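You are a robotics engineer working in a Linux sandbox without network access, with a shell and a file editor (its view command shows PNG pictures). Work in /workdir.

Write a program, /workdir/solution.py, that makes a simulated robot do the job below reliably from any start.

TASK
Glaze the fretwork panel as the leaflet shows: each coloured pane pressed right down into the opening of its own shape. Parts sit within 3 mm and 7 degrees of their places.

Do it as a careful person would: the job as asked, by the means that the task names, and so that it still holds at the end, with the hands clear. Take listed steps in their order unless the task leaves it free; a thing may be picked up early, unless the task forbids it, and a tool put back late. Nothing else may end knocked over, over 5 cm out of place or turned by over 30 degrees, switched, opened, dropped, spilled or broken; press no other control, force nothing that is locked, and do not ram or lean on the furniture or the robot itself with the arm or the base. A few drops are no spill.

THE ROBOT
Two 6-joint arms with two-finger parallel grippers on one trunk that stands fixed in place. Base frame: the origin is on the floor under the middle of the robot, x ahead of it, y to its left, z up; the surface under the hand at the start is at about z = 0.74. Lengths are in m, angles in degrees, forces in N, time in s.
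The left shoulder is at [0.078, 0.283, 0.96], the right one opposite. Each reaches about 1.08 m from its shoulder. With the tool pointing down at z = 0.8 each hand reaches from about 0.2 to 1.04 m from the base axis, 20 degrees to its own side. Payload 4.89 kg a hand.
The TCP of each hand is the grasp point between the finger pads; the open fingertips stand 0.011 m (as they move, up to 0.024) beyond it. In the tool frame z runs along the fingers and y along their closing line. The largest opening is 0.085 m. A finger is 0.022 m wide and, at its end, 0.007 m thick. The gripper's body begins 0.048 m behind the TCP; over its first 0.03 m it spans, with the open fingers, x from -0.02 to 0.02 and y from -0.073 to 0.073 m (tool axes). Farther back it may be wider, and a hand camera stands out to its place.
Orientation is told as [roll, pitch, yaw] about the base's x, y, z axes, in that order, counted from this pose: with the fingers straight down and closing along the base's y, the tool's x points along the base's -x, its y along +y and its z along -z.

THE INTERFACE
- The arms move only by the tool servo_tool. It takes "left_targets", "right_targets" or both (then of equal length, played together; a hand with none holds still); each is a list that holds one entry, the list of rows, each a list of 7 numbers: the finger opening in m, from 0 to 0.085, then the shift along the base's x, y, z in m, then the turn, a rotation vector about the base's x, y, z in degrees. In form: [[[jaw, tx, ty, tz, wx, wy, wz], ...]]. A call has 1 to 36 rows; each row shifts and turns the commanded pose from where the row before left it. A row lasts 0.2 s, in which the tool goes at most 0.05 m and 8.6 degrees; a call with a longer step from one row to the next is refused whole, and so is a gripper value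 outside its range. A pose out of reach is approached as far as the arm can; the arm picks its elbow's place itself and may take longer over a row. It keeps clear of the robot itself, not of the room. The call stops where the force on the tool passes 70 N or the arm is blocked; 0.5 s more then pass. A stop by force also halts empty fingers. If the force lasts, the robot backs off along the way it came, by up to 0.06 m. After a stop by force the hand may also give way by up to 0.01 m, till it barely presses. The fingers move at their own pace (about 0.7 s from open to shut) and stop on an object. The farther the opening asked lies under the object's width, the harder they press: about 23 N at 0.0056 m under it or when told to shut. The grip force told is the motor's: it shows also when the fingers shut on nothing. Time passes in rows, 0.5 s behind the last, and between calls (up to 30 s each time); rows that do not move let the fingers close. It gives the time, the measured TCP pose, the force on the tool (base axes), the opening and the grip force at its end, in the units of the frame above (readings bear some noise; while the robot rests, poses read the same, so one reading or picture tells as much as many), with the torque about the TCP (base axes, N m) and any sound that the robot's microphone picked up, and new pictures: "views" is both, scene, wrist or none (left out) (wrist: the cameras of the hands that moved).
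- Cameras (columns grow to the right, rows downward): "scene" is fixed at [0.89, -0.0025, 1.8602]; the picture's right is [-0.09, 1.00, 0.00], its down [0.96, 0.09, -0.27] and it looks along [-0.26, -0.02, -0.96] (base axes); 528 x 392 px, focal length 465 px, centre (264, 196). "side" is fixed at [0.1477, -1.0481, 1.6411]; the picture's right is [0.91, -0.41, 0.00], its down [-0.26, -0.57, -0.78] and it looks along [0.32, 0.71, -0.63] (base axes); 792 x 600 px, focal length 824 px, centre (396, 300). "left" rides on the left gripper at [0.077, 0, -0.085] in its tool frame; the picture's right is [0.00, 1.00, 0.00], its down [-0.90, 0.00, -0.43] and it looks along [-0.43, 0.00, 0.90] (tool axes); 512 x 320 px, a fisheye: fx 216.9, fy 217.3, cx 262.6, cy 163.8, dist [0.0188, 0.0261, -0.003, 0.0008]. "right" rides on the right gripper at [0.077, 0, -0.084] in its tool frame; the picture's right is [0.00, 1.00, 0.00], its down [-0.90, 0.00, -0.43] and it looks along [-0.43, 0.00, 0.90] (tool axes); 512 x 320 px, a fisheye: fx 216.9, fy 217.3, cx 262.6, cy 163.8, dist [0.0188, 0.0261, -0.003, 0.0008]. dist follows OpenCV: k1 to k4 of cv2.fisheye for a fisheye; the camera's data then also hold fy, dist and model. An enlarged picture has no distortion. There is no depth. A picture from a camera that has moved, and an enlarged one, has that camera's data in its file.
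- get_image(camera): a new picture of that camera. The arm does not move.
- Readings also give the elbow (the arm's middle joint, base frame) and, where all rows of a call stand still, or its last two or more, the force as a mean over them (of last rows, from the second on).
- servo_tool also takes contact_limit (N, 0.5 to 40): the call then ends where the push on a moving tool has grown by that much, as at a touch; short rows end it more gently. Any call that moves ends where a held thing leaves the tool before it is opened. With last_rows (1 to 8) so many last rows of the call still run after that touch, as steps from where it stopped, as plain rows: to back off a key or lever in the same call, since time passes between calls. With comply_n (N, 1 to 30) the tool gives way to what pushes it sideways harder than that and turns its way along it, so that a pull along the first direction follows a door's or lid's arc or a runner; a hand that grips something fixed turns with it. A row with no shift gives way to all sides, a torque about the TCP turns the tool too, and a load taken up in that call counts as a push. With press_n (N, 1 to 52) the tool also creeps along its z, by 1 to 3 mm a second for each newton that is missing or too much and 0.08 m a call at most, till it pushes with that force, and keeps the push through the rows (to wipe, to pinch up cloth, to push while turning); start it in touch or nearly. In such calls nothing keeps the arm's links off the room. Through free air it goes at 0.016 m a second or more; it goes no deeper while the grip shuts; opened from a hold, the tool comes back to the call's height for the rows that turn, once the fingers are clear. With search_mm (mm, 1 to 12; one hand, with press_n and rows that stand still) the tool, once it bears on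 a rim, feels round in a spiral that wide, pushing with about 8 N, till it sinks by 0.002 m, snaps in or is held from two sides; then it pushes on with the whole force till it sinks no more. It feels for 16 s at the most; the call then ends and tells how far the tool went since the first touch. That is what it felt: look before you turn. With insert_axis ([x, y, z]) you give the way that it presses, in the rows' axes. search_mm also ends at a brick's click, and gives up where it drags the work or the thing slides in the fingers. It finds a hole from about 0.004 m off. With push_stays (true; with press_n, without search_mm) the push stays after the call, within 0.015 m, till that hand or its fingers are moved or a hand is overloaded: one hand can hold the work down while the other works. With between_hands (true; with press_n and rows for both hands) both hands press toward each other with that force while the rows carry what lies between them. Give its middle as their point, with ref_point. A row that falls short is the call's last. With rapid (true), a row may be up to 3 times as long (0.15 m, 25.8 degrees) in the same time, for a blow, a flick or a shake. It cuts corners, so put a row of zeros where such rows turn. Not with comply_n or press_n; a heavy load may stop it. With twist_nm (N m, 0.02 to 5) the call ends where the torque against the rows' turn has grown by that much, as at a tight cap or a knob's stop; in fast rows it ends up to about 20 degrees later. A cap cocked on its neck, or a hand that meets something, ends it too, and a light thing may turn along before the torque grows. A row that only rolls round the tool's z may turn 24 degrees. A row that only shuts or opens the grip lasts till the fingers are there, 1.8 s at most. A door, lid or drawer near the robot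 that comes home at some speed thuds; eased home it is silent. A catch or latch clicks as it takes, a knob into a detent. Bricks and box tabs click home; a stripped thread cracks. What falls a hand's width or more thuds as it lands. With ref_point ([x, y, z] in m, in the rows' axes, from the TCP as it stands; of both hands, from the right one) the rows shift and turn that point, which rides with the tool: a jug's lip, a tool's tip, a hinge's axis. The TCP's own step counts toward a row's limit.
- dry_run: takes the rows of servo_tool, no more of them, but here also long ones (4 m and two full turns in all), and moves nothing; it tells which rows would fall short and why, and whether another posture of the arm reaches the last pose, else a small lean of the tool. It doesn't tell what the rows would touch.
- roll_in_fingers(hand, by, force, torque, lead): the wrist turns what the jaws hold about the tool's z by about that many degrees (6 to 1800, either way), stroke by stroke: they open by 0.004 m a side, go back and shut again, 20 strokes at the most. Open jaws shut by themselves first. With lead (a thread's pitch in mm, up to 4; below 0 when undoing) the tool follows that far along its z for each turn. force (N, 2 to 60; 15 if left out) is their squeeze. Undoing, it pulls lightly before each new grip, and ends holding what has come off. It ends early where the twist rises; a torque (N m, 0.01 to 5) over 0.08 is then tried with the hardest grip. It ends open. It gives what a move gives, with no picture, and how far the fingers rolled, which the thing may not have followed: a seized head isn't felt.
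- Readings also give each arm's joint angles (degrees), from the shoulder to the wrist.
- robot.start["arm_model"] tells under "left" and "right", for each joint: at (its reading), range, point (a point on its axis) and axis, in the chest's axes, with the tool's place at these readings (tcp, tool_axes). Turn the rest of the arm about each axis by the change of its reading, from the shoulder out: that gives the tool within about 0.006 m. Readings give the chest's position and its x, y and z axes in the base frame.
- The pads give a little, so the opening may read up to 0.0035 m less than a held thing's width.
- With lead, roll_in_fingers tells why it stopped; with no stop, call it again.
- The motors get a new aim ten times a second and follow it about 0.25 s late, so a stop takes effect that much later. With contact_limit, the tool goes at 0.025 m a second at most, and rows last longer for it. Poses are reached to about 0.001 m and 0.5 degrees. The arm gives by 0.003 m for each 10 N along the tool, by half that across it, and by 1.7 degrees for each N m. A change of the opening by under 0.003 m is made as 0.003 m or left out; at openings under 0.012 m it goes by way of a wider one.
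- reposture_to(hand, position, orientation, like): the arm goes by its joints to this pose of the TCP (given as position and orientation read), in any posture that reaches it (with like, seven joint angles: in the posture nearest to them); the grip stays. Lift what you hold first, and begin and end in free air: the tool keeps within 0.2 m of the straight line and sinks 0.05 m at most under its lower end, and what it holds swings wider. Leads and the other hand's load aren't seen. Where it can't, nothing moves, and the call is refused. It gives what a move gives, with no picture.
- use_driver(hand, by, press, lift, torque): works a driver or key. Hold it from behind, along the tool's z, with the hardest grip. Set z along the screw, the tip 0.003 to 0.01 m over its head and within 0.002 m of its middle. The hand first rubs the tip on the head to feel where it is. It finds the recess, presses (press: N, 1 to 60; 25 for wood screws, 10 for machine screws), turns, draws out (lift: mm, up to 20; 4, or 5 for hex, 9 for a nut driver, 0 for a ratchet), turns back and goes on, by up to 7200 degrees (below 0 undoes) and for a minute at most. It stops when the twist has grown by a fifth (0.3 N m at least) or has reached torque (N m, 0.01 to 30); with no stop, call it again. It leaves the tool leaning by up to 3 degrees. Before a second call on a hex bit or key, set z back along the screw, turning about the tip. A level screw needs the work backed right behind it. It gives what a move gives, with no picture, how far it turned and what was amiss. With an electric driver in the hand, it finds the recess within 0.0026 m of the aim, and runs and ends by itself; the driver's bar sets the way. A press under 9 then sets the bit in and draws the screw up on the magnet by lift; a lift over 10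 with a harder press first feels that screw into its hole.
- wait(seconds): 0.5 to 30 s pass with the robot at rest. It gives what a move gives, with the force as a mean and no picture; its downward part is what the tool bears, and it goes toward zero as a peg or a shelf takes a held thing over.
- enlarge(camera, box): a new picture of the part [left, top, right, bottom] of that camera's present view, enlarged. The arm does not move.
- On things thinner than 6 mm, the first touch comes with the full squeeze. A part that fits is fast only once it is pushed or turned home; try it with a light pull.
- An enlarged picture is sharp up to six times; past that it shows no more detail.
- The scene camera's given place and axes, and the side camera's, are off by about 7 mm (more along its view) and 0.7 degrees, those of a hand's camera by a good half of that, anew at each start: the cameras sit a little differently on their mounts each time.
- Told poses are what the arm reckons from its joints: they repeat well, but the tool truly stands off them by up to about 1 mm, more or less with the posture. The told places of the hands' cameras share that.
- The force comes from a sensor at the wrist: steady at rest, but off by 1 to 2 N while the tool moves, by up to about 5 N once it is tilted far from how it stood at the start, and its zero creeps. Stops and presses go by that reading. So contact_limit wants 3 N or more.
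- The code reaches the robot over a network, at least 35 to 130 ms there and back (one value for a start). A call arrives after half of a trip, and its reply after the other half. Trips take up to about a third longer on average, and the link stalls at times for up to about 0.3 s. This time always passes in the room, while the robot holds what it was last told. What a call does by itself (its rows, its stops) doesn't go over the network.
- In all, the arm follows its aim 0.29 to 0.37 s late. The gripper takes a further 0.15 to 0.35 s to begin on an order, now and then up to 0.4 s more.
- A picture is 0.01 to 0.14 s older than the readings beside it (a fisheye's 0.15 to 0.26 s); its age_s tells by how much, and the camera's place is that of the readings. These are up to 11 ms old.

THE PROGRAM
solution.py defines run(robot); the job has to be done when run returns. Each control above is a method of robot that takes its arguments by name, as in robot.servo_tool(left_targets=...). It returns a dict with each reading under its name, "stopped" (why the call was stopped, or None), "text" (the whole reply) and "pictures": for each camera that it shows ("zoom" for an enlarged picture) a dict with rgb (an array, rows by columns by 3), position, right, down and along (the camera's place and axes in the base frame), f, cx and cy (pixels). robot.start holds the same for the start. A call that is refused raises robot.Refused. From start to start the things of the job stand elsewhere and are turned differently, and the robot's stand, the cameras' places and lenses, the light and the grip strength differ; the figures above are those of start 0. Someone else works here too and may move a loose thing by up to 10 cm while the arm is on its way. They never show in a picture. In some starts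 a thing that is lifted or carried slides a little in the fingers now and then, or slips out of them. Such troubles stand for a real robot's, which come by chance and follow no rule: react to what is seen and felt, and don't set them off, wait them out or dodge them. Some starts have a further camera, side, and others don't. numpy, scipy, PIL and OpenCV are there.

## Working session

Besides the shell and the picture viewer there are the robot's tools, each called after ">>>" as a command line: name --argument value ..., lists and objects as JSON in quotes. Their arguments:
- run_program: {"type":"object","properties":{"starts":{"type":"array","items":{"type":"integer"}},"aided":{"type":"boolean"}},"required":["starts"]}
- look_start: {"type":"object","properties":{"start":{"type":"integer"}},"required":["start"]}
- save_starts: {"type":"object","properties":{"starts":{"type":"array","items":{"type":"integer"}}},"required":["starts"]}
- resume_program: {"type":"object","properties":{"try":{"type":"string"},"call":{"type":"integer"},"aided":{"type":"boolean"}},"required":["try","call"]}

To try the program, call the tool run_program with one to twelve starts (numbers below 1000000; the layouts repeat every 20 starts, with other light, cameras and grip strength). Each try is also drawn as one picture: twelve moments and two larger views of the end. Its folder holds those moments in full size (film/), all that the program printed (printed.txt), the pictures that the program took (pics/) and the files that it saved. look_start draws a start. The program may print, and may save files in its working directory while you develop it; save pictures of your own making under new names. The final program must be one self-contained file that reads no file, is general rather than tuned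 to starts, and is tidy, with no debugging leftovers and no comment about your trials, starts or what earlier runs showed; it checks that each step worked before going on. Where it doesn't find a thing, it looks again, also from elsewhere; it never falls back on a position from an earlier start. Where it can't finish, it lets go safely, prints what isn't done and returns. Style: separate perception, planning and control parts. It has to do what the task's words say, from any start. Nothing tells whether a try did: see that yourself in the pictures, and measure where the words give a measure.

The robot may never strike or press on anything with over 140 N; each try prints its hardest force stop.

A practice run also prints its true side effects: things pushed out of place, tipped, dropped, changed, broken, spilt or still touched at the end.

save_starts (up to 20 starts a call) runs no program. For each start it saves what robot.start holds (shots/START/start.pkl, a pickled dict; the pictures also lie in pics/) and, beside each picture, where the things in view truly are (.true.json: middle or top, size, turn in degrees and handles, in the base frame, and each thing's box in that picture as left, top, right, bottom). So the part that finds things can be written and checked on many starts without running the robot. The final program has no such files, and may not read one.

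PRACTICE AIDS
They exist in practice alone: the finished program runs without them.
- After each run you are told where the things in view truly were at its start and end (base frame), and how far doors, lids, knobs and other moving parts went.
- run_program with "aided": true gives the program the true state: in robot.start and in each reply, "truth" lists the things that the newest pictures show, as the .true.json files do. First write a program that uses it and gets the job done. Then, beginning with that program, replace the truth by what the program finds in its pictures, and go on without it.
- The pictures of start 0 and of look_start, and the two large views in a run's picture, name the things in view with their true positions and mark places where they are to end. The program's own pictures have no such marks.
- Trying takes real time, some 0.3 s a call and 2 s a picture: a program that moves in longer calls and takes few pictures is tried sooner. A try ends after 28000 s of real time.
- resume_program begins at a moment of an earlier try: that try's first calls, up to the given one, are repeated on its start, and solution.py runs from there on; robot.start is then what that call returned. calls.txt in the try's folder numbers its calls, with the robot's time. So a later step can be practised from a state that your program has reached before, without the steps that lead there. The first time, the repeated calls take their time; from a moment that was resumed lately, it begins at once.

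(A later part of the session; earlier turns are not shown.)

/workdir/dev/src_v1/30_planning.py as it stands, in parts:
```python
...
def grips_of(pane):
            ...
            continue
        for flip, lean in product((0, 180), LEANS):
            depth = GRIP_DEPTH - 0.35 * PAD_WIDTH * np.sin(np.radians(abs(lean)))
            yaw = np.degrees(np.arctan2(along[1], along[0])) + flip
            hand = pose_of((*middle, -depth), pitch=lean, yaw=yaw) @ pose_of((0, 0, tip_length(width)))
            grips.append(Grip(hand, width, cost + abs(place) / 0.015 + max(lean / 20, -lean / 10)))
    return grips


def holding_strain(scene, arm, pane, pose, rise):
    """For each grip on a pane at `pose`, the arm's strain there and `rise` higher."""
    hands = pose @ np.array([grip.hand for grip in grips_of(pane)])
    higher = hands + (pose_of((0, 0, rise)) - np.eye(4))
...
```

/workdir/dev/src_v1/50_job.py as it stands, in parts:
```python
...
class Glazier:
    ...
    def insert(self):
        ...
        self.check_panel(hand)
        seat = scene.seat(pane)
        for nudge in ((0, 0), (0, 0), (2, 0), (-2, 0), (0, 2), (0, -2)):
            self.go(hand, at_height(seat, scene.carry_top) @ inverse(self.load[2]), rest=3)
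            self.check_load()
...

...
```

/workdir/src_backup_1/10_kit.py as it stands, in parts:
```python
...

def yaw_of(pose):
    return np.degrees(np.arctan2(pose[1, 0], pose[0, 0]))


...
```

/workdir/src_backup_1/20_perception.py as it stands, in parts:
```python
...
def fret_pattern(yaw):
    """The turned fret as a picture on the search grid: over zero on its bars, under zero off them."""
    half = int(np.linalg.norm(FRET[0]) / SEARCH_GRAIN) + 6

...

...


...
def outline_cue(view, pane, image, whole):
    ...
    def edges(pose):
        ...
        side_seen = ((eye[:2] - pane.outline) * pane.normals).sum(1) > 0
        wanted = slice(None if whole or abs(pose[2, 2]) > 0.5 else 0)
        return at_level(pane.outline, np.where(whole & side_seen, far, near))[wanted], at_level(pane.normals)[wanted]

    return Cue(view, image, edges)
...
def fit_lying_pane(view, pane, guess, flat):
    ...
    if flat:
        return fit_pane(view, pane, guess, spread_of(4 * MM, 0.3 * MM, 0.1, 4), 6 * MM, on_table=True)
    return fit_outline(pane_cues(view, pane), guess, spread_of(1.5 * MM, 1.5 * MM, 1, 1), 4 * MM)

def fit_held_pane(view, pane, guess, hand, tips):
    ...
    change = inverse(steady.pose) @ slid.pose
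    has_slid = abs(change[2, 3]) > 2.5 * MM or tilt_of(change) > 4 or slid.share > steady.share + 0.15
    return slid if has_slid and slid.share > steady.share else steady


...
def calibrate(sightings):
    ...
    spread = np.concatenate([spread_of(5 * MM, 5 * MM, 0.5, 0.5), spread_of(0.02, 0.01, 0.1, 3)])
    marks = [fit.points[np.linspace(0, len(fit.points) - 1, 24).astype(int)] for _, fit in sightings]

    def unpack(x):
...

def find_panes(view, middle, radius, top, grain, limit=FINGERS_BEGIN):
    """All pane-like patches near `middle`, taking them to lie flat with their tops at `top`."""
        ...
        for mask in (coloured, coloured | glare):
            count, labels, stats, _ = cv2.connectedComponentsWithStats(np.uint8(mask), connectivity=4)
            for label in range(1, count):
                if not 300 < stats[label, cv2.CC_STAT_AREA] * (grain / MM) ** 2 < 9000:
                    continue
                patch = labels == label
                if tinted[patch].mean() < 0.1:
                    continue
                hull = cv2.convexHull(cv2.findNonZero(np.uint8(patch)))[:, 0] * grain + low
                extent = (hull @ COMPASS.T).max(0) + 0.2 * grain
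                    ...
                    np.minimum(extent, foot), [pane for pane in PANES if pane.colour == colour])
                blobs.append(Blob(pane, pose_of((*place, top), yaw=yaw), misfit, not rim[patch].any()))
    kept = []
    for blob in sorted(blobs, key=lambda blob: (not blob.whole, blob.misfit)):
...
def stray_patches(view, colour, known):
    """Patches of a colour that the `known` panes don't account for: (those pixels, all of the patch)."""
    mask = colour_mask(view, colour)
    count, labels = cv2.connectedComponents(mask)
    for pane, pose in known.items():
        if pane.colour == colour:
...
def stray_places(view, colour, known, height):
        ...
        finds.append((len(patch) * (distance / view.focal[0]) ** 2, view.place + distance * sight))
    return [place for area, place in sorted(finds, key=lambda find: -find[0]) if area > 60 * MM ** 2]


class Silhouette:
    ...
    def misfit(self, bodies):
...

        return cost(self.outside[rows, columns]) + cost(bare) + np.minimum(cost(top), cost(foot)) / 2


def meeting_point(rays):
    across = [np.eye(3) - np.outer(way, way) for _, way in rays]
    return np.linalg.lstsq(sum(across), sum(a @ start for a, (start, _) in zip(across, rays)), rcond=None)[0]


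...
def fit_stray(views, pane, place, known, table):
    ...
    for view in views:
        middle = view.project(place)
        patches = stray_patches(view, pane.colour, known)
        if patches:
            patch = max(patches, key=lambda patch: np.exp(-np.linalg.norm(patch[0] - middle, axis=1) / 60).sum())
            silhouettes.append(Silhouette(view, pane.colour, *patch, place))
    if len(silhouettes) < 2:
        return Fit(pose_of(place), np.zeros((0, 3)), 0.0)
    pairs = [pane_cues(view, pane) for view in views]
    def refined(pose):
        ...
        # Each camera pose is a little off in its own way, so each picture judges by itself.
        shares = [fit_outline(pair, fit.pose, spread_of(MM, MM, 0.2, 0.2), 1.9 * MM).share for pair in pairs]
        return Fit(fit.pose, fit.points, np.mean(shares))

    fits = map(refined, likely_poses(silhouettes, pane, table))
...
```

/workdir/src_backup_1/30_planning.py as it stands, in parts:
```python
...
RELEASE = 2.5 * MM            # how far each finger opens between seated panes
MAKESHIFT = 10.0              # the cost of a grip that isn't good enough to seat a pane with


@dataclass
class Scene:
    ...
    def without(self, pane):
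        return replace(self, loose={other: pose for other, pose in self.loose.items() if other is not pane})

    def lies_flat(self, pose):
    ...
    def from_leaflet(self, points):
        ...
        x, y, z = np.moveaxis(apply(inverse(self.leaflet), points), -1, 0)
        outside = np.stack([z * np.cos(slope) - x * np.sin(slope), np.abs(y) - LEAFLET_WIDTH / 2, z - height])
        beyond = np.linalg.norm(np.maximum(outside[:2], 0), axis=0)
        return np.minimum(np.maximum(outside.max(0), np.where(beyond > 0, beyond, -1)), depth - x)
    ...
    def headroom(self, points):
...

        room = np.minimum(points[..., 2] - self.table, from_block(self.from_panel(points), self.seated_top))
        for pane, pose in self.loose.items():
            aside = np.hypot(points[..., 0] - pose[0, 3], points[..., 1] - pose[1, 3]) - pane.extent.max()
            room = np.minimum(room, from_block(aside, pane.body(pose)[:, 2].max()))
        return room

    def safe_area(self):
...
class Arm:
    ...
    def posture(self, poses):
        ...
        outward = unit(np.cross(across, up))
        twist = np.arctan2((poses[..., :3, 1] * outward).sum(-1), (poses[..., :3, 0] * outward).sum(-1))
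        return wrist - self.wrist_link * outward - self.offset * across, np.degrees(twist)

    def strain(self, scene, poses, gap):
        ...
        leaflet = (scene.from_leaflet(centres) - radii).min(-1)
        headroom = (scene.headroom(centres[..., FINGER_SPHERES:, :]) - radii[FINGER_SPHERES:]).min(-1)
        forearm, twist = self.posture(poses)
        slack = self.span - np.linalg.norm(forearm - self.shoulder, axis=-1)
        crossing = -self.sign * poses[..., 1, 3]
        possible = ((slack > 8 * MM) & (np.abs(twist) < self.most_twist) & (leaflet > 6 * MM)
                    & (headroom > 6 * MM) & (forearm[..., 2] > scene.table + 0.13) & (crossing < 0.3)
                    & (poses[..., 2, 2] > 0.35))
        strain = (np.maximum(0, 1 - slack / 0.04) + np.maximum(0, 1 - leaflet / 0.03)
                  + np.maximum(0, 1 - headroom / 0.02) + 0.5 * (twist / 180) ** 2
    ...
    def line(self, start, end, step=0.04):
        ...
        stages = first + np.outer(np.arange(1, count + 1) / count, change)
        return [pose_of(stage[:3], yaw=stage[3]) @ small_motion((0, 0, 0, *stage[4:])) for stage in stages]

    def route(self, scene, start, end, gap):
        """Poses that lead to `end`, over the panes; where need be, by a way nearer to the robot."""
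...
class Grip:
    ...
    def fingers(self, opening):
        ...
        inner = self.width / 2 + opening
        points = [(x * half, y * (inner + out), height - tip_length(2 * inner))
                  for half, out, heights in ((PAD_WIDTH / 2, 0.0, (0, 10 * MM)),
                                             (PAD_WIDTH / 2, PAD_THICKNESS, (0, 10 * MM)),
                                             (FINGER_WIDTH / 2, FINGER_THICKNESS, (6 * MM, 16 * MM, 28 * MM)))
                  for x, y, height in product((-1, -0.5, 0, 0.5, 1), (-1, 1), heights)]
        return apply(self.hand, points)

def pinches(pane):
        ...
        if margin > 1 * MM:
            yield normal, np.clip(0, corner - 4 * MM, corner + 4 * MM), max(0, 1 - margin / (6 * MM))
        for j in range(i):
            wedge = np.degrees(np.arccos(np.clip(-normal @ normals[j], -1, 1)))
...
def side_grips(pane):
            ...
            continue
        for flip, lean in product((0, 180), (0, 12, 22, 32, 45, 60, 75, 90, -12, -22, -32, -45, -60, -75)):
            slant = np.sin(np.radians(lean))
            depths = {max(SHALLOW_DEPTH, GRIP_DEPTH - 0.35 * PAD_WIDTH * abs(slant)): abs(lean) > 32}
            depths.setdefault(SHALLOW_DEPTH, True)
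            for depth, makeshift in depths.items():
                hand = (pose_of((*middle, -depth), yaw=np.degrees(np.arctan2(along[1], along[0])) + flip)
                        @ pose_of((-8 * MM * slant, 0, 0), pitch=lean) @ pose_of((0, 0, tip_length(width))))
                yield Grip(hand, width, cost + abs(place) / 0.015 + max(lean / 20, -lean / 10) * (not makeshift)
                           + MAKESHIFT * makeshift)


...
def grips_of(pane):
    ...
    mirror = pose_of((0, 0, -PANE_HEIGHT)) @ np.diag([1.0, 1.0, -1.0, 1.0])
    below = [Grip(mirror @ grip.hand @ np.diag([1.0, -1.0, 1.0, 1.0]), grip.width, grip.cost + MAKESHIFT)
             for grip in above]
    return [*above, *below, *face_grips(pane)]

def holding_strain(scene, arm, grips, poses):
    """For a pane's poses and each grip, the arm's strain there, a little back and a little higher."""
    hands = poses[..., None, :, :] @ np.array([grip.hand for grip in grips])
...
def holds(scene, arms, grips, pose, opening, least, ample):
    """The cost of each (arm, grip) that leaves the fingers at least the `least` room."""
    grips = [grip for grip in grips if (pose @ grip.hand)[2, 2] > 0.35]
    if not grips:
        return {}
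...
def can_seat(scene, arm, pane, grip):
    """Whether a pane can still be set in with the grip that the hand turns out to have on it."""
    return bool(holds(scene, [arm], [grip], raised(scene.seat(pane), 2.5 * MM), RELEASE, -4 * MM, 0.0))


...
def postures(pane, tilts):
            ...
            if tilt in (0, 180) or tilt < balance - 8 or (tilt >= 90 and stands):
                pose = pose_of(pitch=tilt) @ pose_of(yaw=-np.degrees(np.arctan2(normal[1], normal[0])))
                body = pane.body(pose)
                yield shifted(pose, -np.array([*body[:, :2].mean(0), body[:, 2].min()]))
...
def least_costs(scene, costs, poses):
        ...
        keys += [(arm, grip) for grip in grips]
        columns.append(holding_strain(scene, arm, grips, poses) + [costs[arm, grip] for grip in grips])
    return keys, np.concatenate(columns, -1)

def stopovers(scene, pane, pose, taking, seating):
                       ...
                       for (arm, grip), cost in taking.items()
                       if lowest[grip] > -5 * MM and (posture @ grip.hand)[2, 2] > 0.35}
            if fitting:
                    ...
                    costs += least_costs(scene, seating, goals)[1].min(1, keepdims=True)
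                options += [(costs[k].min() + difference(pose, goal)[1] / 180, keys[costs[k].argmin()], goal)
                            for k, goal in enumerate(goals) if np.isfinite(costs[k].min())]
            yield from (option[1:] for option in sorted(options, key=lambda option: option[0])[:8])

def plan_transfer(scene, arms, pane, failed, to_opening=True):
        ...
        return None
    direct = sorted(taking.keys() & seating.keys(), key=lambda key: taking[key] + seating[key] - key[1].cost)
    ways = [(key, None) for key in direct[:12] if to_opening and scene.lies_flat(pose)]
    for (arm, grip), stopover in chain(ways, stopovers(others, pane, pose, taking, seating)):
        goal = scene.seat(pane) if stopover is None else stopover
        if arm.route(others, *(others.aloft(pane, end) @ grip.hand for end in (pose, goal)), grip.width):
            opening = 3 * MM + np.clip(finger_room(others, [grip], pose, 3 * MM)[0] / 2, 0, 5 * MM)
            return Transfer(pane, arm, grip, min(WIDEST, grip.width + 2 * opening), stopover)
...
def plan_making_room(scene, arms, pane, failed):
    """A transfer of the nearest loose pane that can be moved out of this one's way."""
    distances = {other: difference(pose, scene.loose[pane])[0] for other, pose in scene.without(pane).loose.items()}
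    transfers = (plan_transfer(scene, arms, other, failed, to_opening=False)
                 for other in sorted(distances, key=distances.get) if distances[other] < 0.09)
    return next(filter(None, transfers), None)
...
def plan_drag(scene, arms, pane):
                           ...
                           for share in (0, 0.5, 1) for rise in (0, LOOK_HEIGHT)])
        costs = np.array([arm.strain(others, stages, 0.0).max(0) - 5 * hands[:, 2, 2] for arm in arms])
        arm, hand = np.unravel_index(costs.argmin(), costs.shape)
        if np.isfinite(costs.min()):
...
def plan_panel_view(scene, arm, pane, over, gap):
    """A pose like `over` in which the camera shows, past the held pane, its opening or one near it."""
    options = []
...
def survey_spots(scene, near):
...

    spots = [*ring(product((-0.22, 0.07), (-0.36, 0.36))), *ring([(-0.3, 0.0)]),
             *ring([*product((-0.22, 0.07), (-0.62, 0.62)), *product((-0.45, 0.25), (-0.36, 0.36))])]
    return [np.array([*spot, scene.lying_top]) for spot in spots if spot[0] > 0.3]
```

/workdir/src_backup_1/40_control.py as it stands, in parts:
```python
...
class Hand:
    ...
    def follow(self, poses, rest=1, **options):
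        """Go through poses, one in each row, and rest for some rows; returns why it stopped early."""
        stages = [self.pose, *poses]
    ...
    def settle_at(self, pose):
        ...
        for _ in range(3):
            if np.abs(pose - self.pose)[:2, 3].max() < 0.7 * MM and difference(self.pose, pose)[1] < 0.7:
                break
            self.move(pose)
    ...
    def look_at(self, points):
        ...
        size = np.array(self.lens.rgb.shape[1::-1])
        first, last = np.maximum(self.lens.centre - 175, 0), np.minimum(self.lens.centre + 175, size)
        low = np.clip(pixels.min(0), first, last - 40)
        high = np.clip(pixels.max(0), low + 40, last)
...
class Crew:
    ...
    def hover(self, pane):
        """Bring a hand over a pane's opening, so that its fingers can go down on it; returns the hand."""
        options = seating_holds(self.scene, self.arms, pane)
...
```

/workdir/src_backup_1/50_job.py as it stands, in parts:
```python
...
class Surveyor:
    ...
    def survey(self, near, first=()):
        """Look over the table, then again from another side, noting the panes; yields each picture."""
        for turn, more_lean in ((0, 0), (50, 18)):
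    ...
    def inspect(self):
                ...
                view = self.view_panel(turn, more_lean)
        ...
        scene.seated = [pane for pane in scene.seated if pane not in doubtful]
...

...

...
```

```bash
cd /workdir && cat > dev/tidy1.py <<'EOF'
def sub(path, pairs):
    s = open(path).read()
    for a, b in pairs:
        assert s.count(a) == 1, (path, s.count(a), a)
        s = s.replace(a, b)
    open(path, "w").write(s)

sub("src/20_perception.py", [
('''"""The turned fret as a picture on the search grid: over zero on its bars, under zero off them."""''',
 '''"""The turned fret on the search grid: over zero on its bars, under zero off them."""'''),
('''        wanted = slice(None if whole or abs(pose[2, 2]) > 0.5 else 0)
        return at_level(pane.outline, np.where(whole & side_seen, far, near))[wanted], at_level(pane.normals)[wanted]
''',
'''        rim = at_level(pane.outline, np.where(whole & side_seen, far, near))
        wanted = slice(None if whole or abs(pose[2, 2]) > 0.5 else 0)
        return rim[wanted], at_level(pane.normals)[wanted]
'''),
('''        return fit_pane(view, pane, guess, spread_of(4 * MM, 0.3 * MM, 0.1, 4), 6 * MM, on_table=True)
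''',
'''        spread = spread_of(4 * MM, 0.3 * MM, 0.1, 4)
        return fit_pane(view, pane, guess, spread, 6 * MM, on_table=True)
'''),
('''    has_slid = abs(change[2, 3]) > 2.5 * MM or tilt_of(change) > 4 or slid.share > steady.share + 0.15
    return slid if has_slid and slid.share > steady.share else steady
''',
'''    has_slid = abs(change[2, 3]) > 2.5 * MM or tilt_of(change) > 4
    return slid if slid.share > steady.share + (0.0 if has_slid else 0.15) else steady
'''),
('''    marks = [fit.points[np.linspace(0, len(fit.points) - 1, 24).astype(int)] for _, fit in sightings]
''',
'''    marks = [fit.points[np.int32(np.linspace(0, len(fit.points) - 1, 24))] for _, fit in sightings]
'''),
('''            count, labels, stats, _ = cv2.connectedComponentsWithStats(np.uint8(mask), connectivity=4)
            for label in range(1, count):
                if not 300 < stats[label, cv2.CC_STAT_AREA] * (grain / MM) ** 2 < 9000:
                    continue
                patch = labels == label
                if tinted[patch].mean() < 0.1:
                    continue
''',
'''            for patch in patches_of(mask, 300 * (MM / grain) ** 2, 9000 * (MM / grain) ** 2):
                if tinted[patch].mean() < 0.1:
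                    continue
'''),
('''                blobs.append(Blob(pane, pose_of((*place, top), yaw=yaw), misfit, not rim[patch].any()))
''',
'''                pose = pose_of((*place, top), yaw=yaw)
                blobs.append(Blob(pane, pose, misfit, whole=not rim[patch].any()))
'''),
('''def find_panes(view''',
'''def patches_of(mask, least, most):
    """The connected parts of a mask that have between `least` and `most` pixels."""
    count, labels, stats, _ = cv2.connectedComponentsWithStats(np.uint8(mask), connectivity=4)
    return [labels == k for k in range(1, count) if least < stats[k, cv2.CC_STAT_AREA] < most]


def find_panes(view'''),
('''    """Patches of a colour that the `known` panes don't account for: (those pixels, all of the patch)."""
    mask = colour_mask(view, colour)
    count, labels = cv2.connectedComponents(mask)
''',
'''    """Patches of a colour beyond the `known` panes: (those pixels, all of the patch)."""
    mask = colour_mask(view, colour)
    _, labels = cv2.connectedComponents(mask)
'''),
('''    return [place for area, place in sorted(finds, key=lambda find: -find[0]) if area > 60 * MM ** 2]
''',
'''    finds.sort(key=lambda find: -find[0])
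    return [place for area, place in finds if area > 60 * MM ** 2]
'''),
('''        return cost(self.outside[rows, columns]) + cost(bare) + np.minimum(cost(top), cost(foot)) / 2
''',
'''        jutting = self.outside[rows, columns]
        return cost(jutting) + cost(bare) + np.minimum(cost(top), cost(foot)) / 2
'''),
('''    return np.linalg.lstsq(sum(across), sum(a @ start for a, (start, _) in zip(across, rays)), rcond=None)[0]
''',
'''    starts = [part @ start for part, (start, _) in zip(across, rays)]
    return np.linalg.lstsq(sum(across), sum(starts), rcond=None)[0]
'''),
('''        middle = view.project(place)
        patches = stray_patches(view, pane.colour, known)
        if patches:
            patch = max(patches, key=lambda patch: np.exp(-np.linalg.norm(patch[0] - middle, axis=1) / 60).sum())
            silhouettes.append(Silhouette(view, pane.colour, *patch, place))
''',
'''        patches = stray_patches(view, pane.colour, known)
        weights = [np.exp(-np.linalg.norm(pixels - view.project(place), axis=1) / 60).sum()
                   for pixels, _ in patches]
        if patches:
            silhouettes.append(Silhouette(view, pane.colour, *patches[np.argmax(weights)], place))
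'''),
('''        shares = [fit_outline(pair, fit.pose, spread_of(MM, MM, 0.2, 0.2), 1.9 * MM).share for pair in pairs]
''',
'''        shares = [fit_outline(pair, fit.pose, spread_of(MM, MM, 0.2, 0.2), 1.9 * MM).share
                  for pair in pairs]
'''),
])

sub("src/30_planning.py", [
('''        return replace(self, loose={other: pose for other, pose in self.loose.items() if other is not pane})
''',
'''        others = {other: pose for other, pose in self.loose.items() if other is not pane}
        return replace(self, loose=others)
'''),
('''        outside = np.stack([z * np.cos(slope) - x * np.sin(slope), np.abs(y) - LEAFLET_WIDTH / 2, z - height])
''',
'''        before = z * np.cos(slope) - x * np.sin(slope)
        outside = np.stack([before, np.abs(y) - LEAFLET_WIDTH / 2, z - height])
'''),
('''        room = np.minimum(points[..., 2] - self.table, from_block(self.from_panel(points), self.seated_top))
        for pane, pose in self.loose.items():
            aside = np.hypot(points[..., 0] - pose[0, 3], points[..., 1] - pose[1, 3]) - pane.extent.max()
            room = np.minimum(room, from_block(aside, pane.body(pose)[:, 2].max()))
        return room
''',
'''        room = from_block(self.from_panel(points), self.seated_top)
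        for pane, pose in self.loose.items():
            aside = np.linalg.norm(points[..., :2] - pose[:2, 3], axis=-1) - pane.extent.max()
            room = np.minimum(room, from_block(aside, pane.body(pose)[:, 2].max()))
        return np.minimum(room, points[..., 2] - self.table)
'''),
('''        twist = np.arctan2((poses[..., :3, 1] * outward).sum(-1), (poses[..., :3, 0] * outward).sum(-1))
        return wrist - self.wrist_link * outward - self.offset * across, np.degrees(twist)
''',
'''        x, y = ((poses[..., :3, axis] * outward).sum(-1) for axis in (0, 1))
        forearm = wrist - self.wrist_link * outward - self.offset * across
        return forearm, np.degrees(np.arctan2(y, x))
'''),
('''        headroom = (scene.headroom(centres[..., FINGER_SPHERES:, :]) - radii[FINGER_SPHERES:]).min(-1)
''',
'''        body = slice(FINGER_SPHERES, None)
        headroom = (scene.headroom(centres[..., body, :]) - radii[body]).min(-1)
'''),
('''        possible = ((slack > 8 * MM) & (np.abs(twist) < self.most_twist) & (leaflet > 6 * MM)
                    & (headroom > 6 * MM) & (forearm[..., 2] > scene.table + 0.13) & (crossing < 0.3)
                    & (poses[..., 2, 2] > 0.35))
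''',
'''        possible = ((slack > 8 * MM) & (np.abs(twist) < self.most_twist) & (crossing < 0.3)
                    & (leaflet > 6 * MM) & (headroom > 6 * MM)
                    & (forearm[..., 2] > scene.table + 0.13) & (poses[..., 2, 2] > UPRIGHT_ENOUGH))
'''),
('''        return [pose_of(stage[:3], yaw=stage[3]) @ small_motion((0, 0, 0, *stage[4:])) for stage in stages]
''',
'''        return [pose_of(stage[:3], yaw=stage[3]) @ small_motion((0, 0, 0, *stage[4:]))
                for stage in stages]
'''),
('''        points = [(x * half, y * (inner + out), height - tip_length(2 * inner))
                  for half, out, heights in ((PAD_WIDTH / 2, 0.0, (0, 10 * MM)),
                                             (PAD_WIDTH / 2, PAD_THICKNESS, (0, 10 * MM)),
                                             (FINGER_WIDTH / 2, FINGER_THICKNESS, (6 * MM, 16 * MM, 28 * MM)))
                  for x, y, height in product((-1, -0.5, 0, 0.5, 1), (-1, 1), heights)]
''',
'''        faces = ((PAD_WIDTH, 0.0, (0, 10)), (PAD_WIDTH, PAD_THICKNESS, (0, 10)),
                 (FINGER_WIDTH, FINGER_THICKNESS, (6, 16, 28)))
        points = [(x * width / 2, y * (inner + out), height * MM - tip_length(2 * inner))
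                  for width, out, heights in faces
                  for x, y, height in product((-1, -0.5, 0, 0.5, 1), (-1, 1), heights)]
'''),
('''            yield normal, np.clip(0, corner - 4 * MM, corner + 4 * MM), max(0, 1 - margin / (6 * MM))
''',
'''            place = np.clip(0, corner - 4 * MM, corner + 4 * MM)
            yield normal, place, max(0, 1 - margin / (6 * MM))
'''),
('''        for flip, lean in product((0, 180), (0, 12, 22, 32, 45, 60, 75, 90, -12, -22, -32, -45, -60, -75)):
            slant = np.sin(np.radians(lean))
            depths = {max(SHALLOW_DEPTH, GRIP_DEPTH - 0.35 * PAD_WIDTH * abs(slant)): abs(lean) > 32}
            depths.setdefault(SHALLOW_DEPTH, True)
            for depth, makeshift in depths.items():
                hand = (pose_of((*middle, -depth), yaw=np.degrees(np.arctan2(along[1], along[0])) + flip)
                        @ pose_of((-8 * MM * slant, 0, 0), pitch=lean) @ pose_of((0, 0, tip_length(width))))
                yield Grip(hand, width, cost + abs(place) / 0.015 + max(lean / 20, -lean / 10) * (not makeshift)
                           + MAKESHIFT * makeshift)
''',
'''        for flip, lean in product((0, 180), LEANS):
            slant = np.sin(np.radians(lean))
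            deep = max(SHALLOW_DEPTH, GRIP_DEPTH - 0.35 * PAD_WIDTH * abs(slant))
            depths = {deep: MAKESHIFT if abs(lean) > 32 else max(lean / 20, -lean / 10)}
            depths.setdefault(SHALLOW_DEPTH, MAKESHIFT)
            for depth, awkward in depths.items():
                tips = (pose_of((*middle, -depth), yaw=bearing_of(along) + flip)
                        @ pose_of((-8 * MM * slant, 0, 0), pitch=lean))
                hand = backed(tips, tip_length(width))
                yield Grip(hand, width, cost + abs(place) / 0.015 + awkward)
'''),
('''    below = [Grip(mirror @ grip.hand @ np.diag([1.0, -1.0, 1.0, 1.0]), grip.width, grip.cost + MAKESHIFT)
             for grip in above]
''',
'''    below = [replace(grip, hand=mirror @ grip.hand @ np.diag([1.0, -1.0, 1.0, 1.0]),
                     cost=grip.cost + MAKESHIFT) for grip in above]
'''),
('''"""For a pane's poses and each grip, the arm's strain there, a little back and a little higher."""''',
 '''"""For a pane's poses and each grip, the arm's strain there, a little back or higher."""'''),
('''    grips = [grip for grip in grips if (pose @ grip.hand)[2, 2] > 0.35]
''', '''    grips = [grip for grip in grips if (pose @ grip.hand)[2, 2] > UPRIGHT_ENOUGH]
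'''),
('''    return bool(holds(scene, [arm], [grip], raised(scene.seat(pane), 2.5 * MM), RELEASE, -4 * MM, 0.0))
''',
'''    nearly_in = raised(scene.seat(pane), 2.5 * MM)
    return bool(holds(scene, [arm], [grip], nearly_in, RELEASE, -4 * MM, 0.0))
'''),
('''                pose = pose_of(pitch=tilt) @ pose_of(yaw=-np.degrees(np.arctan2(normal[1], normal[0])))
''', '''                pose = pose_of(pitch=tilt) @ pose_of(yaw=-bearing_of(normal))
'''),
('''        columns.append(holding_strain(scene, arm, grips, poses) + [costs[arm, grip] for grip in grips])
''',
'''        own_costs = [costs[arm, grip] for grip in grips]
        columns.append(holding_strain(scene, arm, grips, poses) + own_costs)
'''),
('''(posture @ grip.hand)[2, 2] > 0.35}''', '''(posture @ grip.hand)[2, 2] > UPRIGHT_ENOUGH}'''),
('''                options += [(costs[k].min() + difference(pose, goal)[1] / 180, keys[costs[k].argmin()], goal)
                            for k, goal in enumerate(goals) if np.isfinite(costs[k].min())]
''',
'''                options += [(row.min() + difference(pose, goal)[1] / 180, keys[row.argmin()], goal)
                            for row, goal in zip(costs, goals) if np.isfinite(row.min())]
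'''),
('''    direct = sorted(taking.keys() & seating.keys(), key=lambda key: taking[key] + seating[key] - key[1].cost)
    ways = [(key, None) for key in direct[:12] if to_opening and scene.lies_flat(pose)]
''',
'''    direct = {key: taking[key] + seating[key] - key[1].cost for key in taking if key in seating}
    ways = [(key, None) for key in sorted(direct, key=direct.get)[:12]
            if to_opening and scene.lies_flat(pose)]
'''),
('''        if arm.route(others, *(others.aloft(pane, end) @ grip.hand for end in (pose, goal)), grip.width):
''',
'''        start, end = (others.aloft(pane, place) @ grip.hand for place in (pose, goal))
        if arm.route(others, start, end, grip.width):
'''),
('''    distances = {other: difference(pose, scene.loose[pane])[0] for other, pose in scene.without(pane).loose.items()}
''',
'''    distances = {other: difference(pose, scene.loose[pane])[0]
                 for other, pose in scene.without(pane).loose.items()}
'''),
('''        costs = np.array([arm.strain(others, stages, 0.0).max(0) - 5 * hands[:, 2, 2] for arm in arms])
''',
'''        costs = np.array([arm.strain(others, stages, 0.0).max(0) for arm in arms])
        costs -= 5 * hands[:, 2, 2]
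'''),
('''"""A pose like `over` in which the camera shows, past the held pane, its opening or one near it."""''',
 '''"""A pose like `over` that shows, past the held pane, its opening or one near it."""'''),
('''    spots = [*ring(product((-0.22, 0.07), (-0.36, 0.36))), *ring([(-0.3, 0.0)]),
             *ring([*product((-0.22, 0.07), (-0.62, 0.62)), *product((-0.45, 0.25), (-0.36, 0.36))])]
''',
'''    beside = product((-0.22, 0.07), (-0.36, 0.36))
    far = [*product((-0.22, 0.07), (-0.62, 0.62)), *product((-0.45, 0.25), (-0.36, 0.36))]
    spots = [*ring(beside), *ring([(-0.3, 0.0)]), *ring(far)]
'''),
('''MAKESHIFT = 10.0              # the cost of a grip that isn't good enough to seat a pane with
''',
'''MAKESHIFT = 10.0              # the cost of a grip that isn't good enough to seat a pane with
UPRIGHT_ENOUGH = 0.35         # the cosine of the hand's greatest lean
LEANS = (0, 12, 22, 32, 45, 60, 75, 90, -12, -22, -32, -45, -60, -75)
'''),
])

sub("src/10_kit.py", [
('''def yaw_of(pose):
    return np.degrees(np.arctan2(pose[1, 0], pose[0, 0]))
''',
'''def bearing_of(direction):
    return np.degrees(np.arctan2(direction[1], direction[0]))


def yaw_of(pose):
    return bearing_of(pose[:, 0])
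'''),
])

sub("src/40_control.py", [
('''"""Go through poses, one in each row, and rest for some rows; returns why it stopped early."""''',
 '''"""Go through poses, one to a row, and rest for some rows; returns why it stopped early."""'''),
('''            if np.abs(pose - self.pose)[:2, 3].max() < 0.7 * MM and difference(self.pose, pose)[1] < 0.7:
''',
'''            aside, turned = np.abs(pose - self.pose)[:2, 3].max(), difference(self.pose, pose)[1]
            if aside < 0.7 * MM and turned < 0.7:
'''),
('''        first, last = np.maximum(self.lens.centre - 175, 0), np.minimum(self.lens.centre + 175, size)
''',
'''        first, last = (np.clip(self.lens.centre + reach, 0, size) for reach in (-175, 175))
'''),
('''"""Bring a hand over a pane's opening, so that its fingers can go down on it; returns the hand."""''',
 '''"""Bring a hand over a pane's opening, ready to go down on it; returns the hand."""'''),
])

sub("src/50_job.py", [
('''"""Look over the table, then again from another side, noting the panes; yields each picture."""''',
 '''"""Look over the table, then from another side, noting the panes; yields each picture."""'''),
('''                doubtful = [pane for pane in doubtful if not is_seated(view, pane, scene.seat(pane))]
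''',
'''                doubtful = [pane for pane in doubtful
                            if not is_seated(view, pane, scene.seat(pane))]
'''),
('''        if is_near(scene.loose[pane], scene.seat(pane), 4 * MM, 8) and pane not in self.pressed_again:
''',
'''        in_opening = is_near(scene.loose[pane], scene.seat(pane), 4 * MM, 8)
        if in_opening and pane not in self.pressed_again:
'''),
('''        if not is_seated(hand.look_at(pane.body(scene.seat(pane), 15 * MM)), pane, scene.seat(pane)):
''',
'''        seat = scene.seat(pane)
        if not is_seated(hand.look_at(pane.body(seat, 15 * MM)), pane, seat):
'''),
('''    print("Not done: " + ", ".join(missing) if missing else "All panes are pressed into their openings.")
''',
'''    if missing:
        print("Not done: " + ", ".join(missing) + ".")
    else:
        print("All panes are pressed into their openings.")
'''),
# robustness
('''                if hand.holding:
                    self.lift()
                    self.lay_down(load.origin)
                    scene.lose(load.pane, load.origin)
                else:
''',
'''                if hand.holding:
                    self.put_back()
                else:
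'''),
('''    def insert(self):
''',
'''    def put_back(self):
        """Lay the held pane down where it lay; should that fail, then next time where it is."""
        load, origin = self.load, self.load.origin
        load.origin = at_height(load.pose, origin[2, 3])
        self.lift()
        self.lay_down(origin)
        self.scene.lose(load.pane, origin)

    def insert(self):
'''),
('''            except Setback as setback:
                print(f"{subject}: {setback}.")
''',
'''            except (Setback, ValueError, cv2.error) as setback:    # a picture may defeat a fit
                print(f"{subject}: {setback}.")
'''),
])
EOF
python dev/tidy1.py && ./build.sh && awk 'length>100{print NR": "$0}' solution.py; cat dev/plan_test.py | head -60
```

```text
1952 solution.py
import sys,pickle,json,time,glob
exec(''.join(open(f).read() for f in sorted(glob.glob('src/[123]*.py'))))
def truth_scene(i):
    d=pickle.load(open(f'shots/{i}/start.pkl','rb'))
    things={}
    for f in glob.glob(f'shots/{i}/pics/*.true.json'):
        for t in json.load(open(f))['things']: things[(t['name'],tuple(t['size']))]=t
    P=[t for t in things.values() if 'panel' in t['name']][0]
    sc=Scene(pose_of((*P['centre'][:2],0.763),yaw=P['yaw']))
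    v=View(d['pictures']['scene']); s,T=find_panel(v,0.763); s2,L=find_leaflet(v,T); sc.leaflet=shifted(L,sc.panel[:3,3]-T[:3,3])
    for t in things.values():
        if not t['name'].endswith(' pane'): continue
        c=[p for p in PANES if p.colour in t['name']]
        p=min(c,key=lambda p:np.abs(np.ptp(p.outline,axis=0)-t['size'][:2]).sum())
        mid=(p.outline.max(0)+p.outline.min(0))/2
        sc.loose[p]=pose_of((*t['centre'][:2],0.76),yaw=t['yaw'])@pose_of((*-mid,0))
    sc.on_table=[q[:2,3] for q in sc.loose.values()]
    return d,sc
if __name__=='__main__':
    print([len(grips_of(p))//12 for p in PANES])
    for i in map(int,sys.argv[1:] or range(20)):
        d,sc=truth_scene(i); arms=[Arm(d,s) for s in ('right','left')]; o=[]; t=time.time()
        for p in PANES:
            if p not in sc.loose: sc.seated.append(p); o.append('--'); continue
            w=''
            for k in range(3):
                tr=plan_transfer(sc,arms,p,[])
                if tr is None: w+='FAIL'; break
                lean=np.degrees(np.arcsin(-tr.grip.hand[2,0]))
                w+=tr.arm.side[0]+(f'{lean:+.0f}' if abs(lean)>1 else '')
                if tr.stopover is None: break
                sc.loose[p]=tr.stopover; w+='>'
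            del sc.loose[p]; sc.seated.append(p); o.append(w)
        print(i,' '.join(o),round(time.time()-t,1))
```

```bash
cd /workdir && (python dev/plan_test.py > /tmp/new_plan.txt &) ; sed "s#src/\[123\]#src_backup_1/[123]#" dev/plan_test.py > /tmp/plan_old.py && python /tmp/plan_old.py > /tmp/old_plan.txt; sleep 8; diff <(sed 's/ [0-9.]*$//' /tmp/old_plan.txt) <(sed 's/ [0-9.]*$//' /tmp/new_plan.txt) && echo same; cat /tmp/new_plan.txt
cat > dev/unused.py <<'EOF'
import ast,re,collections
s=open('solution.py').read(); t=ast.parse(s)
names=set()
for n in ast.walk(t):
    if isinstance(n,(ast.FunctionDef,ast.ClassDef)): names.add(n.name)
    elif isinstance(n,ast.Name) and isinstance(n.ctx,ast.Store): names.add(n.id)
    elif isinstance(n,ast.Attribute) and isinstance(n.ctx,ast.Store): names.add(n.attr)
    elif isinstance(n,ast.alias): names.add(n.asname or n.name)
    elif isinstance(n,ast.arg): names.add(n.arg)
loads=collections.Counter()
for n in ast.walk(t):
    if isinstance(n,ast.Name) and isinstance(n.ctx,ast.Load): loads[n.id]+=1
    elif isinstance(n,ast.Attribute) and isinstance(n.ctx,ast.Load): loads[n.attr]+=1
print('never loaded:',sorted(n for n in names if not loads[n]))
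for f in ast.walk(t):
    if isinstance(f,ast.FunctionDef):
        st={n.id for n in ast.walk(f) if isinstance(n,ast.Name) and isinstance(n.ctx,ast.Store)}|{a.arg for a in f.args.args}
        ld={n.id for n in ast.walk(f) if isinstance(n,ast.Name) and isinstance(n.ctx,ast.Load)}
        u=st-ld-{'_','self'}
        if u: print(f.name,u)
import builtins
alld=names|set(dir(builtins))
print('undefined:',{n.id for n in ast.walk(t) if isinstance(n,ast.Name) and n.id not in alld}-{h.name for h in ast.walk(t) if isinstance(h,ast.ExceptHandler)})
EOF
python dev/unused.py
```

```text
same
[17, 17, 31, 17, 31, 31, 45, 24, 24, 45, 31, 38, 31, 31, 31, 38]
0 -- r l r+12 l+12 l l l r r l r l r r r 0.7
1 -- l l r+12 l l l l r r l r l r r l 0.7
2 -- r l+22 r r-12 l+22 l l r r l r r r r-12 r 0.7
3 -- l l r+22 l l l l r r l r l r r r 0.9
4 -- l l r l l l l r r l r l r r r 0.8
5 -- r l+22 r+12 r-12 l+22 l r r r l r r r r r 0.8
6 -- l+32 l-22 r>l+22 l+32 l+22 l l r r l r-12 l r r+22 r 1.1
7 -- r l+12 r+12 r-12 l+22 l l r r l r r r r r 0.9
8 -- l l r l l l l r r l r l r r l 0.9
9 -- l l r>l l l l l r r l r l r r r 0.8
10 -- r l r l l-12 l l r r l r l r r r 0.7
11 -- r l+32 r l+12 l l+12 r r r l r l r r r 0.8
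12 -- l l r l l l l r r l r r r r r 0.8
13 -- l l r l l l l r r l r l r r r 0.8
14 -- l+12 l r+22 l+12 l l l r r l r l r r+22 r 0.7
15 -- l l r r l l l r r l r l r r r 0.8
16 -- r l r r+12 l l l r r l r l r r r 0.8
17 -- r l r l+12 l l l r r l r l r r r 0.7
18 -- r l+22 r r+22 l>r l l r r l r r r r+12 r 0.9
19 -- l+22 l+12 r+32 l+32 l+12 l l r r l r l r r r 0.7
never loaded: ['_', '__init__', 'run']
undefined: set()
```

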